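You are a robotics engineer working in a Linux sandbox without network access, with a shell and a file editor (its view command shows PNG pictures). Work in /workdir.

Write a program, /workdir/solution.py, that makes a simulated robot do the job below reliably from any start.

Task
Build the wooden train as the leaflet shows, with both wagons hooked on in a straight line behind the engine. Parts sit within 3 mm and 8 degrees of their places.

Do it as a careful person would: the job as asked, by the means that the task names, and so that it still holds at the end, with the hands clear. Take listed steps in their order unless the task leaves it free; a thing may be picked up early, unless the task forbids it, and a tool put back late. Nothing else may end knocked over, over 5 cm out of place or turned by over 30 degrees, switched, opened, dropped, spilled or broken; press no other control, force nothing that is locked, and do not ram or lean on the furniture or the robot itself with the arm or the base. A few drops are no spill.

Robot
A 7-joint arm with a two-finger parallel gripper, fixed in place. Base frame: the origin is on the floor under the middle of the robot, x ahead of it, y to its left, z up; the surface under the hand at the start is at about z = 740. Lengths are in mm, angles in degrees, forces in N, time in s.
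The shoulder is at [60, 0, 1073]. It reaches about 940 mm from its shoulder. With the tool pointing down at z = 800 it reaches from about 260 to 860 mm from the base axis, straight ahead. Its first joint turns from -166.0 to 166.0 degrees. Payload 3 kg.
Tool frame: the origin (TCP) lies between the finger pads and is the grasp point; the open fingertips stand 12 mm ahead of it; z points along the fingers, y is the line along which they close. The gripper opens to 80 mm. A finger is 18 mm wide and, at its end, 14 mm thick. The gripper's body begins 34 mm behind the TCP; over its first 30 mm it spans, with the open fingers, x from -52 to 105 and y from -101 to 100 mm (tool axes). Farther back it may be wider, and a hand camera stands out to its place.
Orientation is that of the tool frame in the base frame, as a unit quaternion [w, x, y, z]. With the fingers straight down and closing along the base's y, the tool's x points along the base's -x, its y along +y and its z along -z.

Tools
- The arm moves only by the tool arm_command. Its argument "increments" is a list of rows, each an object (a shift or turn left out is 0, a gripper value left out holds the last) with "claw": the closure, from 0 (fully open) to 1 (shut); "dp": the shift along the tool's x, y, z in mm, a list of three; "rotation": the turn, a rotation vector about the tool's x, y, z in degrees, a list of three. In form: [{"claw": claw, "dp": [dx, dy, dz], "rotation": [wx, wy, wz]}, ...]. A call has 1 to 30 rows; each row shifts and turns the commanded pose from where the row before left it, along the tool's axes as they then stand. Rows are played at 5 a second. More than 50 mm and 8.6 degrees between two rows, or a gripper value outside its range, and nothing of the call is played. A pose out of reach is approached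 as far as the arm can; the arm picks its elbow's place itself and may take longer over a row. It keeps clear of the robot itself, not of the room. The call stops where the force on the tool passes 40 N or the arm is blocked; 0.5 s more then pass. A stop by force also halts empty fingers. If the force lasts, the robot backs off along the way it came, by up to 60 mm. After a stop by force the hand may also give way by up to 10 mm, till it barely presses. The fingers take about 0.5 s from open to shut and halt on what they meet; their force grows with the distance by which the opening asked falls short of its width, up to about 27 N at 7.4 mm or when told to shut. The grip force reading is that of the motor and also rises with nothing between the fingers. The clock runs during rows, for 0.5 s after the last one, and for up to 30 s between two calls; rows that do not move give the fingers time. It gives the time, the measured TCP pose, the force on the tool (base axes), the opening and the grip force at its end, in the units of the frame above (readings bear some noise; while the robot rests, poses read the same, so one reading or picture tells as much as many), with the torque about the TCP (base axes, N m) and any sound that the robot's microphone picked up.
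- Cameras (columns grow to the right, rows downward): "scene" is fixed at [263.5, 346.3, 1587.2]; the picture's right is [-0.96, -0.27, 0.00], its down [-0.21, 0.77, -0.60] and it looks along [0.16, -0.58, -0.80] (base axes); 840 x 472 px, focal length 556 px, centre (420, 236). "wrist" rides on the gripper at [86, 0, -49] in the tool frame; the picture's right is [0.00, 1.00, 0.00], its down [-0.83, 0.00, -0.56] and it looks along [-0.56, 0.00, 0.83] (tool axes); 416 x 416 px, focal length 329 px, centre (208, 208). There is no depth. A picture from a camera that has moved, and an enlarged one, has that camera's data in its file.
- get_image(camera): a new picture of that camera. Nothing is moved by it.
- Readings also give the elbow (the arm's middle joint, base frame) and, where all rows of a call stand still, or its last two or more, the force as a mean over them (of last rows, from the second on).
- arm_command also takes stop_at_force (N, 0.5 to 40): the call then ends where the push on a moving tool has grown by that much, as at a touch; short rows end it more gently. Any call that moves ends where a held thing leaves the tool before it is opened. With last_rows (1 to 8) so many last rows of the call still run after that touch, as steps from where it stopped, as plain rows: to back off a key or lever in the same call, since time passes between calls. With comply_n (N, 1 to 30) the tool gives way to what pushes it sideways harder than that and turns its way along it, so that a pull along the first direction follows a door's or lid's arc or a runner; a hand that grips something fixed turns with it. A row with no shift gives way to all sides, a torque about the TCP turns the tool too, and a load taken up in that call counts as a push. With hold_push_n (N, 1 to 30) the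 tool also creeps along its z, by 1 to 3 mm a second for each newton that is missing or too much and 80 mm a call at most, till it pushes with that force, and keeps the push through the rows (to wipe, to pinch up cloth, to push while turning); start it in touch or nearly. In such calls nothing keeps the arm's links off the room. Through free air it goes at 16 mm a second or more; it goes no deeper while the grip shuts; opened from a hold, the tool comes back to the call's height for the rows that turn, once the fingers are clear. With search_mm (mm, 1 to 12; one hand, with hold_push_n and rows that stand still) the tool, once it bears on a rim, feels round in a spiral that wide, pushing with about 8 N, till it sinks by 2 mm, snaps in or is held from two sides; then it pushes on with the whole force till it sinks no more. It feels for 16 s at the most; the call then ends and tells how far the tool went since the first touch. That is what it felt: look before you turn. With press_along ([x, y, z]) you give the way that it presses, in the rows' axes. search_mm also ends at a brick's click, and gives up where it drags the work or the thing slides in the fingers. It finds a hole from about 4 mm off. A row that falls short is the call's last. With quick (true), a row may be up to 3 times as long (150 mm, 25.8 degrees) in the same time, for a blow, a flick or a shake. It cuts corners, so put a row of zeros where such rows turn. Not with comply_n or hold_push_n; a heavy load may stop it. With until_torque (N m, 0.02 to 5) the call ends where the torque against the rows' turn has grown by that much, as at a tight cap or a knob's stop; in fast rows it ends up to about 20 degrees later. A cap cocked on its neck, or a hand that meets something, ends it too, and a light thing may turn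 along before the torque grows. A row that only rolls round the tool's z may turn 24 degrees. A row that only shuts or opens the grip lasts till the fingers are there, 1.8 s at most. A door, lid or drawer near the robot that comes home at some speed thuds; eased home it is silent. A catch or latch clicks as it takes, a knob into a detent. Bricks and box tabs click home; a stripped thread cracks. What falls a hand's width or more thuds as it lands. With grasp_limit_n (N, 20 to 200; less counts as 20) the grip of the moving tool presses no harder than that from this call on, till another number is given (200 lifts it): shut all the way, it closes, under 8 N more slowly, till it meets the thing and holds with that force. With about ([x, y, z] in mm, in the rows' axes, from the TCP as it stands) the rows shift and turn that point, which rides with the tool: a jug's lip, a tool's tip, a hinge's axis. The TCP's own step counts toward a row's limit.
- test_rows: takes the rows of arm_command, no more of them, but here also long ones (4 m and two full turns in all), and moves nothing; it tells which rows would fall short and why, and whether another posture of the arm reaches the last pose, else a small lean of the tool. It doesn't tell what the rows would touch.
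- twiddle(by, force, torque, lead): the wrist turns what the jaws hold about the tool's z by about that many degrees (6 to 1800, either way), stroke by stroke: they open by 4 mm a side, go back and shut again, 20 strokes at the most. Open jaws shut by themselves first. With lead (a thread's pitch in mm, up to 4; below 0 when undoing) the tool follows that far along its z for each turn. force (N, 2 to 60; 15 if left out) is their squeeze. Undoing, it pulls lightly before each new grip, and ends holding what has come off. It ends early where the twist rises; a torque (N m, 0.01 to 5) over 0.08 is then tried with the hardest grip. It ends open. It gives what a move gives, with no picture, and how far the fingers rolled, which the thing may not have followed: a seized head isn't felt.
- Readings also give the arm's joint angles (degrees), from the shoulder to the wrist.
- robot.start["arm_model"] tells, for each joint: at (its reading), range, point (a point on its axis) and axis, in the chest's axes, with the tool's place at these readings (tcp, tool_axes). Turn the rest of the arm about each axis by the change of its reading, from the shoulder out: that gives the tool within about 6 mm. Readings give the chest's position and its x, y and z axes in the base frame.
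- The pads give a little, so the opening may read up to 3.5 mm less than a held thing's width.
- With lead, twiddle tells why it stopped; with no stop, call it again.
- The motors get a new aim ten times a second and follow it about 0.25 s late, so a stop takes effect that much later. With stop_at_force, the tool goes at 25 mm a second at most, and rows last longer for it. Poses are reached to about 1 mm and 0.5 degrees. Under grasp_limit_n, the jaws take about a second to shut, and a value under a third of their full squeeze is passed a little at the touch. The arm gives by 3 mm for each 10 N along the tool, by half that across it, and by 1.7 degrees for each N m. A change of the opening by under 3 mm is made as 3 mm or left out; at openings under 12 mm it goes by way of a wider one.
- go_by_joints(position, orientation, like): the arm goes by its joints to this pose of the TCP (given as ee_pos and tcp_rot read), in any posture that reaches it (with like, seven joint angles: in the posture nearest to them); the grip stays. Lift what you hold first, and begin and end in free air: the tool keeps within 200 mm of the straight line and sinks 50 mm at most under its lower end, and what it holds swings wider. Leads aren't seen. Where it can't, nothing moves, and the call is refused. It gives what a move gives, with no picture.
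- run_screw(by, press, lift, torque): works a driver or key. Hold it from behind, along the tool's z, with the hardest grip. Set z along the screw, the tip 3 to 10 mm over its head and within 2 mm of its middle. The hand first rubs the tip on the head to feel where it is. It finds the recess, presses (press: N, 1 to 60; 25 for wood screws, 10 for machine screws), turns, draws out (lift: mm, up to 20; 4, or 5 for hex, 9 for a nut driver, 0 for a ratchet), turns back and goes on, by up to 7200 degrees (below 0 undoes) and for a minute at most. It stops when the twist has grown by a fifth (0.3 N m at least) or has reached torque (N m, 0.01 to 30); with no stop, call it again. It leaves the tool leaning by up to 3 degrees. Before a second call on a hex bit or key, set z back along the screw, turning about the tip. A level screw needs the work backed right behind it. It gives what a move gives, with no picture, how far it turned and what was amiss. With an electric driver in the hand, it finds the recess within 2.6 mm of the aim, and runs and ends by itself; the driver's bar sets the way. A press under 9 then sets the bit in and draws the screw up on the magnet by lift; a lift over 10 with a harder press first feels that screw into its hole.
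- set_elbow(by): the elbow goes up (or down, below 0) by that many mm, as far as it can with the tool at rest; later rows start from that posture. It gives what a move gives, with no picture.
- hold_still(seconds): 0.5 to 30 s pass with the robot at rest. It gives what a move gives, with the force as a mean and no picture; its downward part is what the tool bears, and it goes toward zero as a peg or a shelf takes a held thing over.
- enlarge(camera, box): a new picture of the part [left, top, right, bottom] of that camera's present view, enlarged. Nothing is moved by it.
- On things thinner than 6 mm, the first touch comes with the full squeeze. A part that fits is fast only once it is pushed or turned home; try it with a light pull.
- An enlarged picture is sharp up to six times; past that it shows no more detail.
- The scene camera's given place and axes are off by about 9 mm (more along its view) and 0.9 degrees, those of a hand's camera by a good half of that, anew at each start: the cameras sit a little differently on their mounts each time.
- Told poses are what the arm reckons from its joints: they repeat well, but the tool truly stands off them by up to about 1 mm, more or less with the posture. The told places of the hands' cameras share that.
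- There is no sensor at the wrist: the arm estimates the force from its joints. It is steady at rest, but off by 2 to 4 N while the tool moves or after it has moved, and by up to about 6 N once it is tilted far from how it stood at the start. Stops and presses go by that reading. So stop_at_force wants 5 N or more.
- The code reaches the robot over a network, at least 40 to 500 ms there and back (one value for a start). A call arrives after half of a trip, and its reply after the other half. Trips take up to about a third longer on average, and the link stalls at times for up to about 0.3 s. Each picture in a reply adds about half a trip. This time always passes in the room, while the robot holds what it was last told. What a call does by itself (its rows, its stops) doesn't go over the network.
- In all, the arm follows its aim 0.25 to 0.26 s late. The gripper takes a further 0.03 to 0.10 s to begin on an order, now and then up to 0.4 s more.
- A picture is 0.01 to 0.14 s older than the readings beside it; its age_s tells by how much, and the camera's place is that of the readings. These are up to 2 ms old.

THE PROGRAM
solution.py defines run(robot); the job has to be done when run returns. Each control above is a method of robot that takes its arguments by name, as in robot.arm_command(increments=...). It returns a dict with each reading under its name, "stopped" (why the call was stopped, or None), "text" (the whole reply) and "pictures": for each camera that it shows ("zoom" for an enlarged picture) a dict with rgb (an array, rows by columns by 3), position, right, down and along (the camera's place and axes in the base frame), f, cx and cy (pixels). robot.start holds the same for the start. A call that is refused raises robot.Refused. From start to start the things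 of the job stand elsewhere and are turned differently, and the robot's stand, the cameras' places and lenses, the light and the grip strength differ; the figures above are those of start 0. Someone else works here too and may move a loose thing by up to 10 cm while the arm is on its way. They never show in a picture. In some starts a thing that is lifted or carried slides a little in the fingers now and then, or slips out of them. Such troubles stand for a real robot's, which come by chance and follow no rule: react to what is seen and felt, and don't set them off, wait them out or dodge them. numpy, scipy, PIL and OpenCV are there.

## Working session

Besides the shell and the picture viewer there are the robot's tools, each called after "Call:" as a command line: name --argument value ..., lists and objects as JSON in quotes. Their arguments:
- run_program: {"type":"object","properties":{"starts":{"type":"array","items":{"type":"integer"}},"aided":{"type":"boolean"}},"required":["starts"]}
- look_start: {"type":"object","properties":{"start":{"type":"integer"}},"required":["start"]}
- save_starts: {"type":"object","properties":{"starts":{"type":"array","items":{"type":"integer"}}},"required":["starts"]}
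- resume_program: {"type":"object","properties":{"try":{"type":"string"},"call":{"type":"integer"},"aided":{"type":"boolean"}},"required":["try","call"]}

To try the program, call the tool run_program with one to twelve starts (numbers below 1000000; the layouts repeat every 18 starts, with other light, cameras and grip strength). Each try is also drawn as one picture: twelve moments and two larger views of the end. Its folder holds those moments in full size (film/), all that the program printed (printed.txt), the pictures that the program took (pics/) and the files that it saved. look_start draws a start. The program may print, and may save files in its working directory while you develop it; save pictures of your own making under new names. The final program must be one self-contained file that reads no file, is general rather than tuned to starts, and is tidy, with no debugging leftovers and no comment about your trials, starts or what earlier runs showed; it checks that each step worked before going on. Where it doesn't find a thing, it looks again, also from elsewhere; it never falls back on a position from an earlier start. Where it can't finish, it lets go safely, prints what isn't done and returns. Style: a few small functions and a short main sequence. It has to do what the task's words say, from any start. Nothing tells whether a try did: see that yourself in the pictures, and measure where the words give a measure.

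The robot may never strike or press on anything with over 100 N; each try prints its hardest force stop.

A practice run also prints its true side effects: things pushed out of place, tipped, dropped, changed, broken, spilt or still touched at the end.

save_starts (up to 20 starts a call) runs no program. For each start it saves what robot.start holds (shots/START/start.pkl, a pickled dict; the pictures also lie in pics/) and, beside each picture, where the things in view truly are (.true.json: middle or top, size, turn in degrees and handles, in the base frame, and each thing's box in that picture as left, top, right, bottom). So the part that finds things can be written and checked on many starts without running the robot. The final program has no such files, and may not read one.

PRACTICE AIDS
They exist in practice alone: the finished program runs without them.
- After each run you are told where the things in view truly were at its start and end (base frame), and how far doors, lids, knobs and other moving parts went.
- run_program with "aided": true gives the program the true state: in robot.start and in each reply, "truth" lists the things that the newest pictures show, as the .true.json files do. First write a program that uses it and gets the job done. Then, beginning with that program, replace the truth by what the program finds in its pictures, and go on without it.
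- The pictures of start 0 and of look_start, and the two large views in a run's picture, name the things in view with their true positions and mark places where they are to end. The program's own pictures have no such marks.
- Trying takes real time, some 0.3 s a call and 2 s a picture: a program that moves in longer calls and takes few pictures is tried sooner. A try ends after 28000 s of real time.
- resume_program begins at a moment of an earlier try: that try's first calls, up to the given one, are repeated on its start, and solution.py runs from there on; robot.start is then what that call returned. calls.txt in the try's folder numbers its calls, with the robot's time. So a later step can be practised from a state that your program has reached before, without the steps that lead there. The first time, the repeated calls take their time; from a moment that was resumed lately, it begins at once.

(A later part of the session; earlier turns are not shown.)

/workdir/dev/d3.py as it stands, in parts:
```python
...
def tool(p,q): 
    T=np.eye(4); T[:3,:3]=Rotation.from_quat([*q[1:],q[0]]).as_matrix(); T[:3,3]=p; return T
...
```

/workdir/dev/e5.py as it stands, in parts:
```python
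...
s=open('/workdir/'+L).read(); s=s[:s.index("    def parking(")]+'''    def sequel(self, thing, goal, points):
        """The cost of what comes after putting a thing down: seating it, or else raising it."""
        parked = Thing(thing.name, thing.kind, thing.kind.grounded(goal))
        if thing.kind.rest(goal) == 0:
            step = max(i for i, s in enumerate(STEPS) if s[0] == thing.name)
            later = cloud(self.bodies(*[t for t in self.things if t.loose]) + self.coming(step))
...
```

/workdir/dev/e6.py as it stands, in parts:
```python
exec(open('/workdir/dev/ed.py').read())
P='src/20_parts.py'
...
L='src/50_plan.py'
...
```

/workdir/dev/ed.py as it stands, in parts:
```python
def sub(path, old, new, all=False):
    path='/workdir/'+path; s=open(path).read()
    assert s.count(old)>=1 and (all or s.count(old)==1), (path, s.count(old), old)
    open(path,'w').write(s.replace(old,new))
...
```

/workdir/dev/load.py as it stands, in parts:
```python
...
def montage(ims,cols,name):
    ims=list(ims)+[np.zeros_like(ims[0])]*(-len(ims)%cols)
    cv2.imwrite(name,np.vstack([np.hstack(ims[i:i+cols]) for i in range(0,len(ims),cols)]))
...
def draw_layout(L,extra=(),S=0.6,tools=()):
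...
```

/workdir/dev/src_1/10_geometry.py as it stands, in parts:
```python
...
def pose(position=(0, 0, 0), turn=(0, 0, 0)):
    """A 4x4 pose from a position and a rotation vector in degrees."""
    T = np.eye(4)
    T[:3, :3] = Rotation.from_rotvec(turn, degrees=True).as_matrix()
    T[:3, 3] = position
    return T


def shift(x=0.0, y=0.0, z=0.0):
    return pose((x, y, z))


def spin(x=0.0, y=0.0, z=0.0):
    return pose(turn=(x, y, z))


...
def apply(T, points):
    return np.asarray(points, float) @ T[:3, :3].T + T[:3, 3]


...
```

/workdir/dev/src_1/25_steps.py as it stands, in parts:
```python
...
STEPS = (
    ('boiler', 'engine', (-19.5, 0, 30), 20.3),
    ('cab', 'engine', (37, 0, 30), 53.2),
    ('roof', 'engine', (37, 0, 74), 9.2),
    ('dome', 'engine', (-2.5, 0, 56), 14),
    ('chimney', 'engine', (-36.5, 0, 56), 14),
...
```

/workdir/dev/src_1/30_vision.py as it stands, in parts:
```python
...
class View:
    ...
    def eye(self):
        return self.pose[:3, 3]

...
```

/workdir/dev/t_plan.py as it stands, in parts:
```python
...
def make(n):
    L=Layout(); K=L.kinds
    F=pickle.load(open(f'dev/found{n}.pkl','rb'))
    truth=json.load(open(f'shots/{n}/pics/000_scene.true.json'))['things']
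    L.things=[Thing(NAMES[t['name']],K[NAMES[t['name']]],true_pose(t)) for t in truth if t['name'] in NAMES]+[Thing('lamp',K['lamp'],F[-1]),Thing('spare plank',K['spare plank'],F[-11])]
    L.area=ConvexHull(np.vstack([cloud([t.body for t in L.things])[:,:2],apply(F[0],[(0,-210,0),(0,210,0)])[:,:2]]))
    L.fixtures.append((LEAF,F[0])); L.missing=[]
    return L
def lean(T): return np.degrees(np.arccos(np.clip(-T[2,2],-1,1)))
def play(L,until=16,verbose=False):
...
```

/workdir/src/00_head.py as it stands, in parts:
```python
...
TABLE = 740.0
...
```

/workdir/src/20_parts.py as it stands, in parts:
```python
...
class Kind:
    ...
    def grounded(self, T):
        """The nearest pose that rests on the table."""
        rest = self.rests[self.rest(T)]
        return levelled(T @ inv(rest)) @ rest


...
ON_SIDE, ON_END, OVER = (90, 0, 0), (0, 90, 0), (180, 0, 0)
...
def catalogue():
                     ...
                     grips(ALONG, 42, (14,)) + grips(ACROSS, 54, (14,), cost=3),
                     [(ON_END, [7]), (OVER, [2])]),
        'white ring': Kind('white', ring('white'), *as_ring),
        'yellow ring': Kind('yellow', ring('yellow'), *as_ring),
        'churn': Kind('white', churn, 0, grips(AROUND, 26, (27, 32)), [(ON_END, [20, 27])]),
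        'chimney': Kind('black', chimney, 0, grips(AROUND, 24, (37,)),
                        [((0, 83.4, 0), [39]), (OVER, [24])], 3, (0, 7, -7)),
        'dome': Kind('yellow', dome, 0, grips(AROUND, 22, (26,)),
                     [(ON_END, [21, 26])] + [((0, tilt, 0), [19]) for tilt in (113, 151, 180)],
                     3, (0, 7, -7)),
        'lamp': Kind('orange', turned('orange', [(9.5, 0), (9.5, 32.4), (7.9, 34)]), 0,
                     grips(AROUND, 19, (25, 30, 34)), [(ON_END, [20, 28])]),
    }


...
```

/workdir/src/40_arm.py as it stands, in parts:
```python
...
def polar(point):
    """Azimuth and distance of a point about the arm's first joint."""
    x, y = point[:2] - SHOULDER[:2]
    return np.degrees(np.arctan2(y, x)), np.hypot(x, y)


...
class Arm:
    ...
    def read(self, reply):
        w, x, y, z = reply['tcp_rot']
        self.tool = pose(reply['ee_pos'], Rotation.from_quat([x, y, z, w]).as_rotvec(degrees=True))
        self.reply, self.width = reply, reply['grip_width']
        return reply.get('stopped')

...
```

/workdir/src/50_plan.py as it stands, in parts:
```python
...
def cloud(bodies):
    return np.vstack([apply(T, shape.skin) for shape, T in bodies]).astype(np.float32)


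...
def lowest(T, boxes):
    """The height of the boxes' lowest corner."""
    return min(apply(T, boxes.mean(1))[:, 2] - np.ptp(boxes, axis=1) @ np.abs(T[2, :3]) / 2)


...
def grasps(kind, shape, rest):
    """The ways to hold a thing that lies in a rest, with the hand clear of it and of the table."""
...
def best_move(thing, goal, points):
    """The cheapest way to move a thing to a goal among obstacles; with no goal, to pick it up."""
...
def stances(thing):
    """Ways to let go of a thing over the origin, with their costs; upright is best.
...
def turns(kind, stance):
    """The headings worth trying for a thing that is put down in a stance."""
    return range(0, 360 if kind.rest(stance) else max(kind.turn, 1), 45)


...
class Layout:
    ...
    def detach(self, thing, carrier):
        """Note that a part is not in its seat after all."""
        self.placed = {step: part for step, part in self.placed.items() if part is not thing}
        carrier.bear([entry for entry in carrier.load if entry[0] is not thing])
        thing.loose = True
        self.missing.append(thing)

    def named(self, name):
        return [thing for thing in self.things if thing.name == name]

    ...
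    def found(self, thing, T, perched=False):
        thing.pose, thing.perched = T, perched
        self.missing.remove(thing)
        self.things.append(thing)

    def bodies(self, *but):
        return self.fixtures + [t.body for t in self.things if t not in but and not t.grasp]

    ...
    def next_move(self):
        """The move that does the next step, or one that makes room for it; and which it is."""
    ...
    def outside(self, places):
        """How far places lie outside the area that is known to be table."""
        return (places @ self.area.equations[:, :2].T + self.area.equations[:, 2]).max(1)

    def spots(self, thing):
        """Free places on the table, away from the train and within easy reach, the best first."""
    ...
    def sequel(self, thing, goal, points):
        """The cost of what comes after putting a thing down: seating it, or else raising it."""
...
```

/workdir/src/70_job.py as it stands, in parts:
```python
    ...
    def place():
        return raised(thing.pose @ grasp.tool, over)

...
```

```bash
cd /workdir; cat dev/tail.py dev/t_fall.py dev/build.sh dev/xb.sh dev/l.sh; ls dev; ls
```

```text
# ======== dev tail
import pickle as _pk, time as _tm, traceback as _tb, sys as _sys
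_LOG=open('log.txt','w'); _H=[None]; _N=[0]; _CALLS=[0]; _STORE=[]
def _log(*a):
    h=_H[0]; _LOG.write(f"[{_CALLS[0]} t{h.arm.reply['t'] if h else 0:.0f}] "+' '.join(str(x) for x in a)+'\n'); _LOG.flush()
def _f(T,d=1): return np.round(twist(T),d).tolist()
def _wrap(owner,name,after=None,before=None):
    g=globals(); old=getattr(owner,name) if owner else g[name]
    def new(*a,**k):
        c=before(*a,**k) if before else None
        r=old(*a,**k)
        if after: after(r,c,*a,**k)
        return r
    setattr(owner,name,new) if owner else g.__setitem__(name,new)
class _Rob:
    def __init__(s,r): s.r=r; s.start=r.start; s.Refused=r.Refused; s.truth=None
    def __getattr__(s,n):
        f=getattr(s.r,n)
        def g(**k):
            _CALLS[0]+=1; r=f(**k)
            if 'truth' in r: s.truth=r['truth']
            if r.get('stopped') and 'as was asked' not in r['stopped']: _log('STOPPED',n,r['stopped'],r.get('force'),r.get('grip_width'))
            for l in r['text'].split('\n'):
                if 'sound' in l or 'heard' in l: _log('SOUND',l)
            return r
        return g
_fits=[]; _ovs=[]
_wrap(None,'fit',lambda r,c,*a,**k:_fits.append(r))
_wrap(None,'overlap',lambda r,c,*a,**k:_ovs.append(r[0]))
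_wrap(None,'find',lambda r,c,t,vs,*a,**k:_log('  find',t.name,len(vs),[(round(float(s),2),*np.round(T[:3,3]).astype(int).tolist(),round(heading(T)),t.kind.rest(T)) for s,T in r[:3]]))
_wrap(Layout,'lose',lambda r,c,l,t:_log('  LOST',t.name))
def _looked(v,c,h,*a):
    _N[0]+=1
    _STORE.append(dict(n=_N[0],call=_CALLS[0],rgb=cv2.imencode('.png',np.asarray(a[0]['rgb']))[1],cam={k:x for k,x in a[0].items() if k!='rgb'},width=a[1],done=len(h.layout.placed),
        things=[(t.name,t.pose,[(p.name,s) for p,s in t.load]) for t in h.layout.things],held=h.held and h.held.name,hold=h.hold if h.held else None,missing=[t.name for t in h.layout.missing],D=h.correction,tint=h.tint,mount=h.mount,fix=[T for _,T in h.layout.fixtures],truth=h.arm.robot.truth))
_wrap(Hand,'view',None,lambda h,*a:_looked(None,None,h,*a))
_wrap(Hand,'view',lambda v,c,h,*a:setattr(v,'n',_N[0]))
_wrap(Hand,'measure_hold',lambda r,c,h,v:_log(f'  hold v{_N[0]}',_f(inv(h.anchor)@h.hold),'SLID '+str(_f(inv(c)@h.anchor)) if c is not h.anchor else '',f'sup {max(f[1] for f in _fits):.2f}/{_fits[0][1]:.2f} n {len(_fits)} sh {_fits[0][2]:.2f} w {h.arm.width}' if _fits else 'hidden'),lambda h,v:(_fits.clear(),h.anchor)[1])
_wrap(Hand,'locate',lambda r,c,h,t,vs:_log(f'  locate {t.name} v{[v.n for v in vs]}',_f(inv(c)@t.pose),'sup/ov',sorted({(round(float(f[1]),2),round(float(o),2)) for f,o in zip(_fits,_ovs)},key=lambda x:-sum(x))[:2],f'sh {_fits[0][2]:.2f}'),lambda h,t,vs:(_fits.clear(),_ovs.clear(),t.pose)[2])
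_wrap(Hand,'calibrate',lambda r,c,h,*a:_log('calibrated',len(r),_f(h.correction,2)))
_wrap(Hand,'survey',lambda r,c,h,*a:_log('surveyed',[(t.name,*np.round(t.pose[:2,3]).astype(int).tolist()) for t in h.layout.things]))
_wrap(Layout,'next_move',lambda r,c,l:_log('MOVE',l.todo[0],r[0].thing.name,'seat' if r[1] else 'PARK',f'cost {r[0].cost:.0f}','grip',np.round(r[0].grasp.tool[:3,3]).tolist(),r[0].grasp.width,'from',hand_terms(r[0].start@r[0].grasp.tool).round().tolist(),'to',hand_terms(r[0].goal@r[0].grasp.tool).round().tolist()))
_wrap(Arm,'move',lambda r,c,arm,T,*a,**k:_log('  move',_f(inv(c)@T),'err',_f(inv(T)@arm.tool),'F',arm.reply['force'],k.get('stop_at_force','')),lambda arm,*a,**k:arm.aim)
_wrap(None,'descend',lambda r,c,arm,T,d:_log('  descend',round(d,1),f'TOUCH {r:.1f}' if r>0.01 else '','fix',_f(inv(c)@T),'err',_f(inv(raised(T,-d))@arm.tool),'F',arm.reply['force']),lambda arm,*a:arm.aim)
_wrap(None,'lower',lambda r,c,h,m,g,*a:_log('  lowered',r,h.held.name,_f(inv(g())@h.held.pose)))
_prs=[]
_wrap(None,'at_home',lambda r,c,p,*a:r is not None and _prs.append(f'{p.name[:6]} {r:.2f}'))
_wrap(None,'whereabouts',lambda r,c,p,seat,*a:r is seat or (_TR.append(f'{p.name} {"gone" if r is None else "perched"}'),_log('ASTRAY',p.name,r is not None and _f(inv(seat)@r))))
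_wrap(Hand,'in_order',lambda r,c,h,t,v:_log('  load',v.n,', '.join(_prs)),lambda *a:_prs.clear())
_wrap(Hand,'inspect',lambda r,c,h,t:_log('  inspected',_N[0],', '.join(_prs)),lambda *a:_prs.clear())
_wrap(None,'reconcile',lambda r,c,*a:_log('  reconcile',round(r[2],2)))
_wrap(None,'strangers',lambda r,c,*a:r and _log('  strangers',np.round(r).tolist()))
_wrap(Hand,'inspect',lambda r,c,h,t:h.layout.todo or h.layout.unchecked or _log('FINAL',[_f(inv(a.pose@shift(154))@b.pose) for a,b in zip(*[[h.layout.named(n)[0] for n in ns] for ns in (('engine','goods wagon'),('goods wagon','milk wagon'))])]))
_wrap(Layout,'parking',lambda r,c,l,t,*a:r.thing and _log('  parking',r.thing.name,round(r.cost),_f(r.goal)))
_wrap(Hand,'close_in',lambda r,c,h,T:_log('  close',_f(inv(c)@T),'err',_f(inv(T)@h.arm.tool)),lambda h,T:h.arm.aim)
_wrap(Arm,'jaws',lambda r,c,arm,o:_log('  jaws',o,arm.width,arm.reply['grip_force']))
_wrap(Hand,'travel',lambda r,c,h,T:_log('  travel',hand_terms(T).round().tolist(),'err',_f(inv(T)@h.arm.tool),'j',h.arm.reply['joint angles']))
_wrap(Hand,'__init__',lambda r,c,h,*a:_H.__setitem__(0,h))
_TR=[]
_wrap(Trouble,'__init__',lambda r,c,e,*a:(_TR.append(f'{len(_H[0].layout.placed)}:'+a[0][:50]),_log('TROUBLE',*a,f'v{_N[0]}',[round(float(f[1]),2) for f in _fits[-2:]],np.round(_ovs[-2:],2).tolist())))
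_run=run
def run(robot):
    t=_tm.time(); c=_tm.process_time()
    try: _run(_Rob(robot))
    except Exception: _log(_tb.format_exc()); print('CRASH',_tb.format_exc()[-300:])
    _log('END',len(_H[0].layout.placed),f'real {_tm.time()-t:.0f} cpu {_tm.process_time()-c:.0f}'); print('done',len(_H[0].layout.placed),f'real {_tm.time()-t:.0f} cpu {_tm.process_time()-c:.0f}',_TR[:8])
    _pk.dump(_STORE,open('views.pkl','wb'))
__name__='x'; exec(open('/workdir/dev/t_plan.py').read())
ims=[]
for n,name,rest,until in eval(sys.argv[2]):
    rng=np.random.default_rng([int(sys.argv[1]),n,rest]); step=[s[0] for s in STEPS].index(name); L=make(n); play(L,max(until,step)); t0=time.time()
    if until>step:
        t=L.placed[step]; L.detach(t,L.named(STEPS[step][1])[0]); L.found(t,np.eye(4))
    t=L.named(name)[0]; P=cloud(L.bodies(t)); c=L.named('engine')[0].pose[:2,3]
    while True:
        p=c+rng.normal(0,130,2); t.pose=pose((*p,740),(0,0,rng.uniform(0,360)))@shift(*-apply(t.kind.rests[rest],t.shape.centre)[:2])@t.kind.rests[rest]
        if cKDTree(P[:,:2]).query(cloud([t.body])[:,:2])[0].min()>3 and L.outside(p[None])[0]<20: break
    im=draw_layout(L); cv2.circle(im,(int(350-(p[1]-L.area.points.mean(0)[1])*.6),int(300-(p[0]-L.area.points.mean(0)[0])*.6)),22,(255,0,255))
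    spots=len(list(islice(L.spots(t),8))); pk=best_move(t,None,P).cost
    out=play(L,step+1 if name!='churn' else 15,True)
    print(n,name,rest,round(polar(p)[1]),f'spots {spots} pick {pk:.0f}',' | '.join(out[:6]),f'{time.time()-t0:.0f}s',flush=True)
    if 'TROUBLE' in out[-1]: ims.append(im[100:500,50:650])
if ims: montage(ims,min(2,len(ims)),f'dev/f{sys.argv[1]}.png')
#!/bin/sh
# dev/build.sh [final]
cd /workdir
if [ "$1" = final ]; then cat src/*.py > solution.py; else cat src/*.py dev/tail.py > solution.py; fi
python3 -m py_compile solution.py
#!/bin/sh
# xb.sh 'python settings' : experiment build
cd /workdir; (cat src/*.py dev/tail.py dev/exp_tail.py; echo "$1") > solution.py; python3 -m py_compile solution.py
#!/bin/sh
# l.sh RUN [from [to]] : condensed log
awk -v a=${2:-0} -v b=${3:-99999} '{n=substr($1,2)+0; if (n>=a && n<=b || substr($1,1,1)!="[") print}' /workdir/runs/$1/log.txt | sed 's/\.0\([],]\)/\1/g; s/-0\([],]\)/0/g; s/, /,/g; s/np.float64//g; s/  */ /g' | cut -c1-${W:-170}
D.npy
a.png
aim.py
b.png
build.sh
collect.py
colours.pkl
d1.py
d2.py
d3.py
dims.py
e1.py
e2.py
e3.py
e4.py
e5.py
e6.py
ed.py
exp_head.py
exp_tail.py
f1.png
f2.png
found0.pkl
found1.pkl
found10.pkl
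found11.pkl
found12.pkl
found2.pkl
found3.pkl
found4.pkl
found5.pkl
found6.pkl
found7.pkl
found9.pkl
head.py
l.sh
l0.png
l1.png
l2.png
l3.png
lay.py
lay0.png
lay1.png
load.py
m.py
o1
o2
scenes0.png
scenes1.png
scenes2.png
show.py
src_0
src_1
state.pkl
stats.py
t4.py
t_dbg.py
t_fall.py
t_find.py
t_find2.py
t_plan.py
t_play.py
t_seat.py
t_survey.py
t_tip.py
t_where.py
tail.py
xb.sh
__pycache__
dev
pics
runs
shots
solution.py
src
start0
```

```bash
cd /workdir && cat dev/t_plan.py dev/exp_tail.py dev/ed.py dev/load.py; cat dev/m.py | head -40
```

```text
exec(open('/workdir/dev/load.py').read())
LEAF=leaflet()
def make(n):
    L=Layout(); K=L.kinds
    F=pickle.load(open(f'dev/found{n}.pkl','rb'))
    truth=json.load(open(f'shots/{n}/pics/000_scene.true.json'))['things']
    L.things=[Thing(NAMES[t['name']],K[NAMES[t['name']]],true_pose(t)) for t in truth if t['name'] in NAMES]+[Thing('lamp',K['lamp'],F[-1]),Thing('spare plank',K['spare plank'],F[-11])]
    L.area=ConvexHull(np.vstack([cloud([t.body for t in L.things])[:,:2],apply(F[0],[(0,-210,0),(0,210,0)])[:,:2]]))
    L.fixtures.append((LEAF,F[0])); L.missing=[]
    return L
def lean(T): return np.degrees(np.arccos(np.clip(-T[2,2],-1,1)))
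def play(L,until=16,verbose=False):
    out=[]
    try:
      for it in range(30 if not verbose else 6):
        if not L.todo or L.todo[0]>=until: break
        m,final=L.next_move(); t=m.thing; a,b=lean(m.start@m.grasp.tool),lean(m.goal@m.grasp.tool)
        if not final: out.append(f'PARK {t.name} {m.cost:.0f} t{a:.0f}/{b:.0f} r{t.kind.rest(m.goal)} l{180-lean(m.goal):.0f}')
        elif m.cost>35 or max(a,b)>1 or verbose: out.append(f'{t.name} {m.cost:.0f} t{a:.0f}/{b:.0f}')
        t.pose=t.kind.grounded(m.goal)
        if final:
            c=L.named(STEPS[L.todo[0]][1])[0]; L.attach(L.todo[0],t,c)
    except Trouble as e: out.append(f'TROUBLE {e}')
    return out
if __name__=='__main__':
  for n in map(int,sys.argv[1:]):
    t0=time.time(); L=make(n); out=play(L)
    print(n,len(L.placed),' | '.join(out),f'{time.time()-t0:.0f}s',flush=True)

# ======== experiment
_rng=np.random.default_rng(_pk.loads(_pk.dumps(int(_tm.time()*1000)%10**9))); _RES=[]; _T0=_tm.time()
def _truth(hand,name):
    n={'dome':'yellow steam dome','chimney':'black chimney'}[name]
    return next((t for t in hand.arm.robot.truth if t['name']==n),None)
def _P(hand):
    p=hand.arm.picture(); return View(p).told@inv(hand.mount)@hand.hold
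def _centre(hand,goal,tol=0.3,ztol=0.7,n=5):
    for k in range(n):
        miss=goal[:3,3]-_P(hand)[:3,3]
        if norm(miss[:2])<tol and abs(miss[2])<ztol or k==n-1 or norm(miss)>4: return k
        hand.arm.move(shift(*miss)@hand.arm.aim,rest=1)
_mount=mount
def mount(hand,goal,wary):
    layout,thing,step=hand.layout,hand.held,hand.layout.todo[0]; arm=hand.arm
    if thing.name not in ('dome','chimney'): return _mount(hand,goal,wary)
    carrier=layout.named('engine')[0]; home=shift(*STEPS[step][2]); turn=inv(carrier.pose@home)@goal
    mode=_rng.choice(MODES) if thing.name==PART else 'base'
    sgn=_rng.choice([-1,1]); seat=home@turn; k=0
    if mode=='facet': seat=home@pose((0,0.8*sgn,14),(-7.5*sgn,0,0))@shift(z=-14)@turn
    G=lambda:carrier.pose@seat
    hand.travel(hand.vantage(carrier,raised(goal,20)@inv(hand.hold)))
    above=approach(hand,carrier,lambda:G()@shift(z=20)@inv(hand.hold),False)
    if mode=='base': descend(arm,above,24)
    elif mode=='light': descend(arm,above,20)
    elif mode=='facet':
        _centre(hand,G()@shift(z=17),0.4,2,4); arm.follow(line(arm.aim,shift(*-17.3*G()[:3,2])@arm.aim,4),stop_at_force=7)
    elif mode=='press':
        if descend(arm,above,19)<1: k=_centre(hand,raised(G(),0.8)); arm.move(raised(arm.aim,-2),4,rest=1)
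    hand.look(); off=twist(inv(carrier.pose@seat@inv(turn))@thing.pose@inv(turn)); F=arm.reply['force'][2]
    if off[2]>2.5: arm.move(raised(arm.aim,40),10,rest=1); raise Trouble('not in')
    az=wrap(heading(arm.tool)-heading(carrier.pose)); before=carrier.pose
    layout.attach(step,thing,carrier); release(hand,69); view=hand.look()
    t=[_truth(hand,n) for n in ('dome','chimney')[:1+(thing.name=='chimney')]]
    ok=[bool(x and abs(x['centre'][2]-z)<2.5 and x['tilt']<12) for x,z in zip(t,(813,818))]
    _log('EXP',thing.name,mode,sgn,'off',off[:5].round(1).tolist(),'k',k,'F',F,'az',round(az),'tilt',[x and x['tilt'] for x in t],'OK' if all(ok) else f'POP {ok}')
    _RES.append((thing.name,mode,all(ok)))
    if not all(ok): return
    hand.locate(carrier,[view]); rolled=twist(inv(before)@carrier.pose)[0]
    if abs(rolled)>2.5: _log('EXP rolled',round(rolled,1)); _RES[-1]=(thing.name,mode,0.5)
    layout.unchecked.remove(carrier)
    if thing.name==PART: layout.detach(thing,carrier); layout.found(thing,carrier.pose@home,True); thing.again=True
_locate=Hand.locate
def _loc(h,thing,views):
    if getattr(thing,'again',0) and thing.perched:
        t=_truth(h,thing.name)
        if t and abs(t['centre'][2]-815.5)<5: return
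        thing.again=False; _log('EXP late pop?',t)
    _locate(h,thing,views)
Hand.locate=_loc
_take=Hand.take
def _tk(h,thing,grasp):
    again=getattr(thing,'again',0) and thing.perched; thing.again=False
    try: _take(h,thing,grasp)
    except Trouble: _log('EXP miss at closing',again); raise
    if again: grasp.cost=0 if grasp.cost<15 else grasp.cost
Hand.take=_tk
def _run(robot):
    global PART
    hand,setbacks,troubled=Hand(robot),0,False; PART=PICK(robot)
    while setbacks<6 and _tm.time()-_T0<LIMIT:
        layout=hand.layout; n=len(_RES)
        try:
            if layout.area is None: hand.survey(45)
            elif troubled or any(t.kind.grips for t in layout.missing): recover(hand)
            elif layout.unchecked and not hand.held: hand.inspect(layout.unchecked[0])
            elif layout.todo[0]>(3 if PART=='dome' else 4):
                t=layout.placed[3 if PART=='dome' else 4]; T=layout.named('engine')[0].pose@shift(*STEPS[3 if PART=='dome' else 4][2])
                layout.detach(t,layout.named('engine')[0]); layout.found(t,T,True); t.again=True
            else: advance(hand,False)
            troubled=False
        except Trouble: setbacks,troubled=setbacks+1,True
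        if len(_RES)>n: setbacks=0
    print(PART,{m:f'{sum(not r[2] for r in _RES if r[:2]==(PART,m))}+{sum(r[2]==0.5 for r in _RES if r[:2]==(PART,m))}/{sum(r[:2]==(PART,m) for r in _RES)}' for m in MODES})
def sub(path, old, new, all=False):
    path='/workdir/'+path; s=open(path).read()
    assert s.count(old)>=1 and (all or s.count(old)==1), (path, s.count(old), old)
    open(path,'w').write(s.replace(old,new))
def between(path, a, b, new):
    path='/workdir/'+path; s=open(path).read()
    i=s.index(a); j=s.index(b,i+1) if b else len(s)
    open(path,'w').write(s[:i]+new+s[j:])
import glob,pickle,json,time,sys,os
for f in sorted(glob.glob('/workdir/src/*.py')): exec(compile(open(f).read(),f,'exec'))
NAMES={'toy engine':'engine','red boiler block':'boiler','black chimney':'chimney','yellow steam dome':'dome','yellow cab block':'cab','black cab roof':'roof','goods wagon':'goods wagon','orange long block':'orange block','white round block':'white ring','teal long block':'teal block','yellow round block':'yellow ring','green plank':'plank','milk wagon':'milk wagon','toy milk churn':'churn','orange tail lamp':'lamp'}
def true_pose(t): return pose((*t['centre'][:2],740),(0,0,t['yaw']))@shift({'toy engine':-14.5}.get(t['name'],0))
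def overlay(view,bodies,k=1,blockers=True):
    im=cv2.resize(view.image[...,::-1].astype('u1'),None,fx=k,fy=k,interpolation=cv2.INTER_CUBIC)
    for i,(sh,T) in enumerate(bodies):
        ch,_=visible_edges(sh,T,view,[b for j,b in enumerate(bodies) if j!=i and blockers])
        for p in view.project(apply(T,sh.edge[ch])): cv2.circle(im,tuple(((p+0.5)*k*16-8).astype(int)),10,(255,0,255),-1,cv2.LINE_AA,4)
    return im
def montage(ims,cols,name):
    ims=list(ims)+[np.zeros_like(ims[0])]*(-len(ims)%cols)
    cv2.imwrite(name,np.vstack([np.hstack(ims[i:i+cols]) for i in range(0,len(ims),cols)]))
PAL=np.array([(128,128,128),(0,0,255),(0,128,255),(100,170,220),(0,255,255),(0,200,0),(200,200,0),(255,0,0),(255,255,255),(0,0,0)],'f4')
def show_colours(v):
    c=v.colours.copy(); c[3]*=0.9; c[0]*=0.9
    k=c.argmax(0); m=c.max(0)[...,None]
    return (PAL[k]*m+(1-m)*np.array([160,60,160])).astype('u1')
def survey_data(n): return pickle.load(open(f'/workdir/runs/008_start{n}/data.pkl','rb'))
def draw_layout(L,extra=(),S=0.6,tools=()):
    c=L.area.points.mean(0); im=np.full((600,700,3),170,'u1')
    px=lambda p:np.c_[350-(p[:,1]-c[1])*S,300-(p[:,0]-c[0])*S].round().astype('i4')
    cv2.polylines(im,[px(L.area.points[L.area.vertices])],True,(0,0,0),1)
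    for sh,T in L.bodies():
        for col,cs in sorted(zip(sh.colours,sh.corners),key=lambda x:x[1][:,2].max()): cv2.fillConvexPoly(im,cv2.convexHull(px(apply(T,cs))),PAL[COLOURS.index(col)].tolist())
    for sh,T in extra:
        for cs in sh.corners: cv2.polylines(im,[cv2.convexHull(px(apply(T,cs)))],True,(255,0,255),1)
    for T,bx in tools:
        for b in bx[:8]: cv2.polylines(im,[cv2.convexHull(px(apply(T,box(*b.T))))],True,(0,80,0),1)
    return im
__name__='x'; exec(open('/workdir/dev/show.py').read())
ims=[]
for a in sys.argv[1:]:
    run,ns=a.split(':'); S=stored(run)
    for b in ns.split(','):
        n=int(b.rstrip('rcb')); v,B,H,e=rebuild(S,n,after=b[-1]!='b'); k=float(os.environ.get('K',1))
        im=cv2.resize(show_colours(v),None,fx=k,fy=k) if b[-1]=='c' else overlay(v,[] if b[-1]=='r' else B+([H] if H else []),k)
        cv2.putText(im,run[-2:]+':'+b,(4,18),0,0.6,(0,255,255),2); ims.append(im)
montage(ims,min(len(ims),int(os.environ.get('C',4))),'/workdir/dev/a.png')
```

View /workdir/start0/pics/000_scene.png

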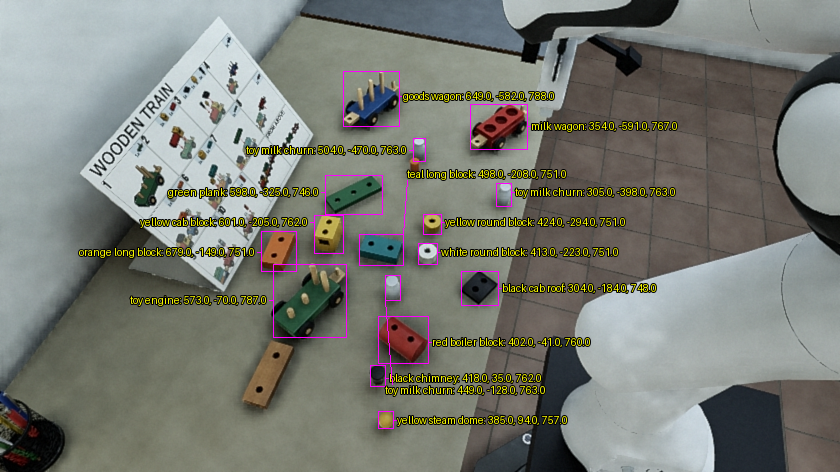

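```bash
cd /workdir && cat > dev/t_dbg.py <<'EOF'
__name__='x'; exec(open('/workdir/dev/t_plan.py').read())
K=catalogue()
for name in ('dome','chimney','churn','lamp','white ring'):
  k=K[name]
  for rest in range(1,len(k.rests)):
    gs=[g for g in grasps(k,k.shape,rest) if g.cost<100]
    print(name,rest,len(gs))
    rows=[]
    for g in gs:
        a=lean(k.rests[rest]@g.tool); b=lean(g.tool)
        if b<75: rows.append((round(a),round(b),round(g.tool[2,3]),round(lowest(g.tool,g.boxes),1),round(float((k.rests[rest]@g.tool)[2,0]),2),round(g.cost)))
    print('  ',sorted(set(rows)))
EOF
timeout 100 python3 dev/t_dbg.py
```

```text
dome 1 104
   [(18, 72, 22, np.float64(-72.2), 0.31, 45), (18, 72, 22, np.float64(-14.6), -0.31, 45), (18, 72, 27, np.float64(-67.2), 0.31, 47), (18, 72, 27, np.float64(-9.6), -0.31, 48), (21, 69, 22, np.float64(-68.4), 0.36, 45), (21, 69, 22, np.float64(-11.3), -0.36, 45), (21, 69, 27, np.float64(-63.4), 0.36, 47), (21, 69, 27, np.float64(-6.3), -0.36, 48), (24, 66, 23, np.float64(-64.4), 0.41, 45), (24, 66, 23, np.float64(-7.9), -0.41, 45), (24, 66, 28, np.float64(-59.4), 0.41, 47), (24, 66, 28, np.float64(-2.9), -0.41, 48), (27, 63, 23, np.float64(-60.2), 0.45, 45), (27, 63, 28, np.float64(-55.2), 0.45, 47), (30, 60, 23, np.float64(-55.8), 0.5, 45), (30, 60, 28, np.float64(-50.8), 0.5, 47), (33, 57, 23, np.float64(-51.1), 0.54, 45), (33, 57, 28, np.float64(-46.1), 0.54, 47), (36, 54, 23, np.float64(-46.2), 0.59, 45), (36, 54, 28, np.float64(-41.2), 0.59, 48), (39, 51, 24, np.float64(-41.2), 0.63, 45), (39, 51, 29, np.float64(-36.2), 0.63, 47), (42, 48, 24, np.float64(-36.0), 0.67, 45), (42, 48, 29, np.float64(-31.0), 0.67, 47), (45, 45, 24, np.float64(-30.6), 0.71, 45), (45, 45, 29, np.float64(-25.6), 0.71, 47), (48, 42, 24, np.float64(-25.1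), 0.74, 45), (48, 42, 29, np.float64(-20.1), 0.74, 47), (51, 39, 24, np.float64(-19.5), 0.78, 45), (51, 39, 29, np.float64(-14.5), 0.78, 47)]
dome 2 50
   [(41, 72, 20, np.float64(-74.7), 0.66, 56), (44, 69, 20, np.float64(-71.0), 0.69, 56), (47, 66, 20, np.float64(-67.0), 0.73, 56), (50, 63, 20, np.float64(-62.8), 0.77, 56), (53, 60, 20, np.float64(-58.9), 0.8, 56)]
dome 3 44
   []
dome 4 672
   []
chimney 1 52
   [(11, 72, 40, np.float64(-54.2), 0.2, 42), (11, 72, 40, np.float64(3.4), -0.2, 42), (14, 69, 40, np.float64(-50.4), 0.25, 42), (14, 69, 40, np.float64(6.7), -0.25, 42), (17, 66, 41, np.float64(-46.4), 0.3, 42), (17, 66, 41, np.float64(10.2), -0.3, 42), (20, 63, 41, np.float64(-42.1), 0.35, 42), (20, 63, 41, np.float64(13.7), -0.35, 42), (23, 60, 41, np.float64(-37.6), 0.4, 42), (23, 60, 41, np.float64(17.2), -0.4, 42), (26, 57, 41, np.float64(-32.9), 0.44, 42), (29, 54, 42, np.float64(-28.1), 0.49, 42), (32, 51, 42, np.float64(-23.0), 0.54, 42), (35, 48, 42, np.float64(-17.8), 0.58, 42), (38, 45, 42, np.float64(-12.4), 0.62, 42), (41, 42, 42, np.float64(-6.9), 0.66, 42), (44, 39, 42, np.float64(-1.2), 0.7, 42), (47, 36, 42, np.float64(4.5), 0.74, 42), (50, 33, 43, np.float64(10.4), 0.77, 42)]
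chimney 2 744
   []
churn 1 107
   [(18, 72, 21, np.float64(-73.2), 0.31, 45), (18, 72, 21, np.float64(-15.6), -0.31, 45), (18, 72, 28, np.float64(-66.2), 0.31, 48), (18, 72, 28, np.float64(-8.6), -0.31, 48), (21, 69, 21, np.float64(-69.4), 0.36, 45), (21, 69, 21, np.float64(-12.3), -0.36, 45), (21, 69, 28, np.float64(-62.4), 0.36, 48), (21, 69, 28, np.float64(-5.3), -0.36, 49), (24, 66, 22, np.float64(-65.4), 0.41, 45), (24, 66, 22, np.float64(-8.9), -0.41, 45), (24, 66, 29, np.float64(-58.4), 0.41, 48), (24, 66, 29, np.float64(-1.9), -0.41, 48), (27, 63, 22, np.float64(-61.2), 0.45, 45), (27, 63, 29, np.float64(-54.2), 0.45, 48), (30, 60, 22, np.float64(-56.8), 0.5, 45), (30, 60, 29, np.float64(-49.8), 0.5, 48), (33, 57, 22, np.float64(-52.1), 0.54, 45), (33, 57, 29, np.float64(-45.1), 0.54, 48), (36, 54, 22, np.float64(-47.2), 0.59, 45), (36, 54, 29, np.float64(-40.2), 0.59, 48), (39, 51, 23, np.float64(-42.2), 0.63, 45), (39, 51, 30, np.float64(-35.2), 0.63, 48), (42, 48, 23, np.float64(-37.0), 0.67, 45), (42, 48, 30, np.float64(-30.0), 0.67, 48), (45, 45, 23, np.float64(-31.6), 0.71, 45), (45, 45, 30, np.float64(-24.6), 0.71, 48), (48, 42, 23, np.float64(-26.1), 0.74, 45), (48, 42, 30, np.float64(-19.1), 0.74, 48), (51, 39, 23, np.float64(-20.5), 0.78, 45), (51, 39, 30, np.float64(-13.5), 0.78, 48), (54, 36, 23, np.float64(-14.7), 0.81, 45), (54, 36, 30, np.float64(-7.7), 0.81, 48)]
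lamp 1 76
   [(18, 72, 21, np.float64(-73.2), 0.31, 45), (18, 72, 21, np.float64(-15.6), -0.31, 45), (18, 72, 29, np.float64(-65.2), 0.31, 49), (18, 72, 29, np.float64(-7.6), -0.31, 49), (21, 69, 21, np.float64(-69.4), 0.36, 45), (21, 69, 21, np.float64(-12.3), -0.36, 45), (21, 69, 29, np.float64(-61.4), 0.36, 49), (21, 69, 29, np.float64(-4.3), -0.36, 49), (24, 66, 22, np.float64(-65.4), 0.41, 45), (24, 66, 22, np.float64(-8.9), -0.41, 45), (24, 66, 30, np.float64(-57.4), 0.41, 49), (24, 66, 30, np.float64(-0.9), -0.41, 49), (27, 63, 22, np.float64(-61.2), 0.45, 45), (27, 63, 30, np.float64(-53.2), 0.45, 49), (30, 60, 22, np.float64(-56.8), 0.5, 45), (30, 60, 30, np.float64(-48.8), 0.5, 49)]
white ring 1 57
   [(18, 72, 12, np.float64(-82.2), 0.31, 45), (18, 72, 12, np.float64(-24.6), -0.31, 45), (21, 69, 12, np.float64(-78.4), 0.36, 45), (21, 69, 12, np.float64(-21.3), -0.36, 45), (24, 66, 13, np.float64(-74.4), 0.41, 45), (24, 66, 13, np.float64(-17.9), -0.41, 45), (27, 63, 13, np.float64(-70.2), 0.45, 45), (27, 63, 13, np.float64(-14.4), -0.45, 45), (30, 60, 13, np.float64(-65.8), 0.5, 45), (33, 57, 13, np.float64(-61.1), 0.54, 45), (36, 54, 13, np.float64(-56.2), 0.59, 45), (39, 51, 14, np.float64(-51.2), 0.63, 45), (42, 48, 14, np.float64(-46.0), 0.67, 45), (45, 45, 14, np.float64(-40.6), 0.71, 45), (48, 42, 14, np.float64(-35.1), 0.74, 45), (51, 39, 14, np.float64(-29.5), 0.78, 45), (54, 36, 14, np.float64(-23.7), 0.81, 45), (57, 33, 14, np.float64(-17.9), 0.84, 45)]
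```

```bash
cd /workdir && python3 - <<'EOF'
exec(open('/workdir/dev/ed.py').read())
sub('src/20_parts.py',"""[(ON_END, [21, 26])] + [((0, tilt, 0), [19]) for tilt in (113, 151, 180)],
                     3, (0, 7, -7)),""","""[(ON_END, [21, 25, 29])] + [((0, tilt, 0), [19]) for tilt in (113, 151, 180)],
                     6, (0, 7, -7)),""")
EOF
(timeout 280 python3 dev/t_fall.py 1 "[(0,'dome',3,3),(2,'dome',4,5),(9,'dome',2,4),(1,'dome',1,4)]" &
timeout 280 python3 dev/t_fall.py 2 "[(3,'dome',1,3),(11,'dome',3,5),(4,'dome',1,4),(5,'dome',2,3)]"; wait)
```

```text
3 dome 1 324 spots 8 pick 45 dome 158 t51/39 3s
0 dome 3 656 spots 8 pick 119 PARK dome 121 t31/16 r2 l104 | PARK dome 97 t35/12 r1 l90 | PARK chimney 12 t12/12 r0 l0 | PARK chimney 12 t12/12 r0 l0 | PARK chimney 12 t12/12 r0 l0 | PARK chimney 12 t12/12 r0 l0 24s
11 dome 3 440 spots 8 pick 113 PARK dome 138 t20/20 r3 l151 | PARK dome 87 t28/19 r2 l104 | PARK dome 62 t29/6 r1 l90 | dome 185 t51/39 44s
4 dome 1 620 spots 8 pick 135 PARK chimney 2 t0/0 r0 l0 | PARK dome 57 t18/18 r1 l90 | dome 159 t51/39 16s
2 dome 4 626 spots 8 pick 96 PARK dome 97 t3/3 r4 l180 | PARK dome 96 t54/22 r2 l104 | PARK dome 57 t23/0 r1 l90 | PARK dome 56 t24/63 r0 l3 | dome 35 t0/0 66s
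5 dome 2 521 spots 8 pick 123 PARK dome 124 t20/20 r2 l113 | PARK dome 59 t26/3 r1 l90 | PARK dome 52 t24/63 r0 l3 | dome 35 t0/0 24s
9 dome 2 547 spots 8 pick 121 PARK dome 122 t20/20 r2 l113 | PARK dome 57 t17/6 r1 l90 | PARK churn 0 t0/0 r0 l0 | PARK churn 0 t0/0 r0 l0 | PARK churn 0 t0/0 r0 l0 | PARK churn 0 t0/0 r0 l0 34s
1 dome 1 385 spots 8 pick 48 PARK plank 20 t12/12 r0 l0 | dome 158 t51/39 6s
```

```bash
cd /workdir && cat > dev/t_dbg.py <<'EOF'
__name__='x'; exec(open('/workdir/dev/t_plan.py').read())
ims=[]
for n,name,rest,until in [(9,'dome',2,4),(0,'dome',3,3)]:
    rng=np.random.default_rng([1,n,rest]); step=[s[0] for s in STEPS].index(name); L=make(n); play(L,max(until,step)); t0=time.time()
    if until>step:
        t=L.placed[step]; L.detach(t,L.named(STEPS[step][1])[0]); L.found(t,np.eye(4))
    t=L.named(name)[0]; P=cloud(L.bodies(t)); c=L.named('engine')[0].pose[:2,3]
    while True:
        p=c+rng.normal(0,130,2); t.pose=pose((*p,740),(0,0,rng.uniform(0,360)))@shift(*-apply(t.kind.rests[rest],t.shape.centre)[:2])@t.kind.rests[rest]
        if cKDTree(P[:,:2]).query(cloud([t.body])[:,:2])[0].min()>3 and L.outside(p[None])[0]<20: break
    for k in range(2):
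        m,f=L.next_move(); t.pose=t.kind.grounded(m.goal); print(m.thing.name,m.cost,t.kind.rest(t.pose))
    P=cloud(L.bodies(t))
    print('sequel',L.sequel(t,t.pose,P),'at',t.pose[:2,3].round(),polar(t.pose[:3,3]))
    goal=t.pose; place=pose((*goal[:2,3],TABLE),(0,0,polar(goal[:3,3])[0]))
    for c,st in stances(t):
        for turn in turns(t.kind,st):
            m=best_move(t,place@spin(z=turn)@st,P)
            if m.thing and st[2,2]>0.3: print(round(c),turn,round(m.cost),round(lean(m.start@m.grasp.tool)),round(lean(m.goal@m.grasp.tool)),st[2,2].round(2))
    print([s.round().tolist() for s in islice(L.spots(t),8)])
    im=draw_layout(L,[(t.shape,pose((*s,740))) for s in islice(L.spots(t),8)]); ims.append(im)
montage(ims,2,'dev/a.png')
EOF
timeout 200 python3 dev/t_dbg.py
```

```text
dome 121.78283854314483 2
dome 56.50011759124072 1
sequel 49.69582256410763 at [528. -30.] (np.float64(-3.6587571395206093), np.float64(468.8539892173335))
10 0 50 24 63 1.0
20 0 48 24 60 0.99
[[528.0, -30.0], [498.0, -60.0], [498.0, 0.0], [558.0, 0.0], [468.0, -30.0], [528.0, 30.0], [468.0, -90.0], [453.0, 15.0]]
dome 120.95323743718694 2
dome 97.44894042209174 1
sequel 66.56097612973379 at [484.  93.] (np.float64(12.424016625187615), np.float64(433.80313192639585))
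10 0 67 24 63 1.0
20 0 57 21 63 0.99
[[484.0, 93.0], [499.0, 48.0], [454.0, -42.0], [484.0, -12.0], [409.0, -57.0], [319.0, -252.0], [334.0, -297.0], [439.0, 93.0]]
```

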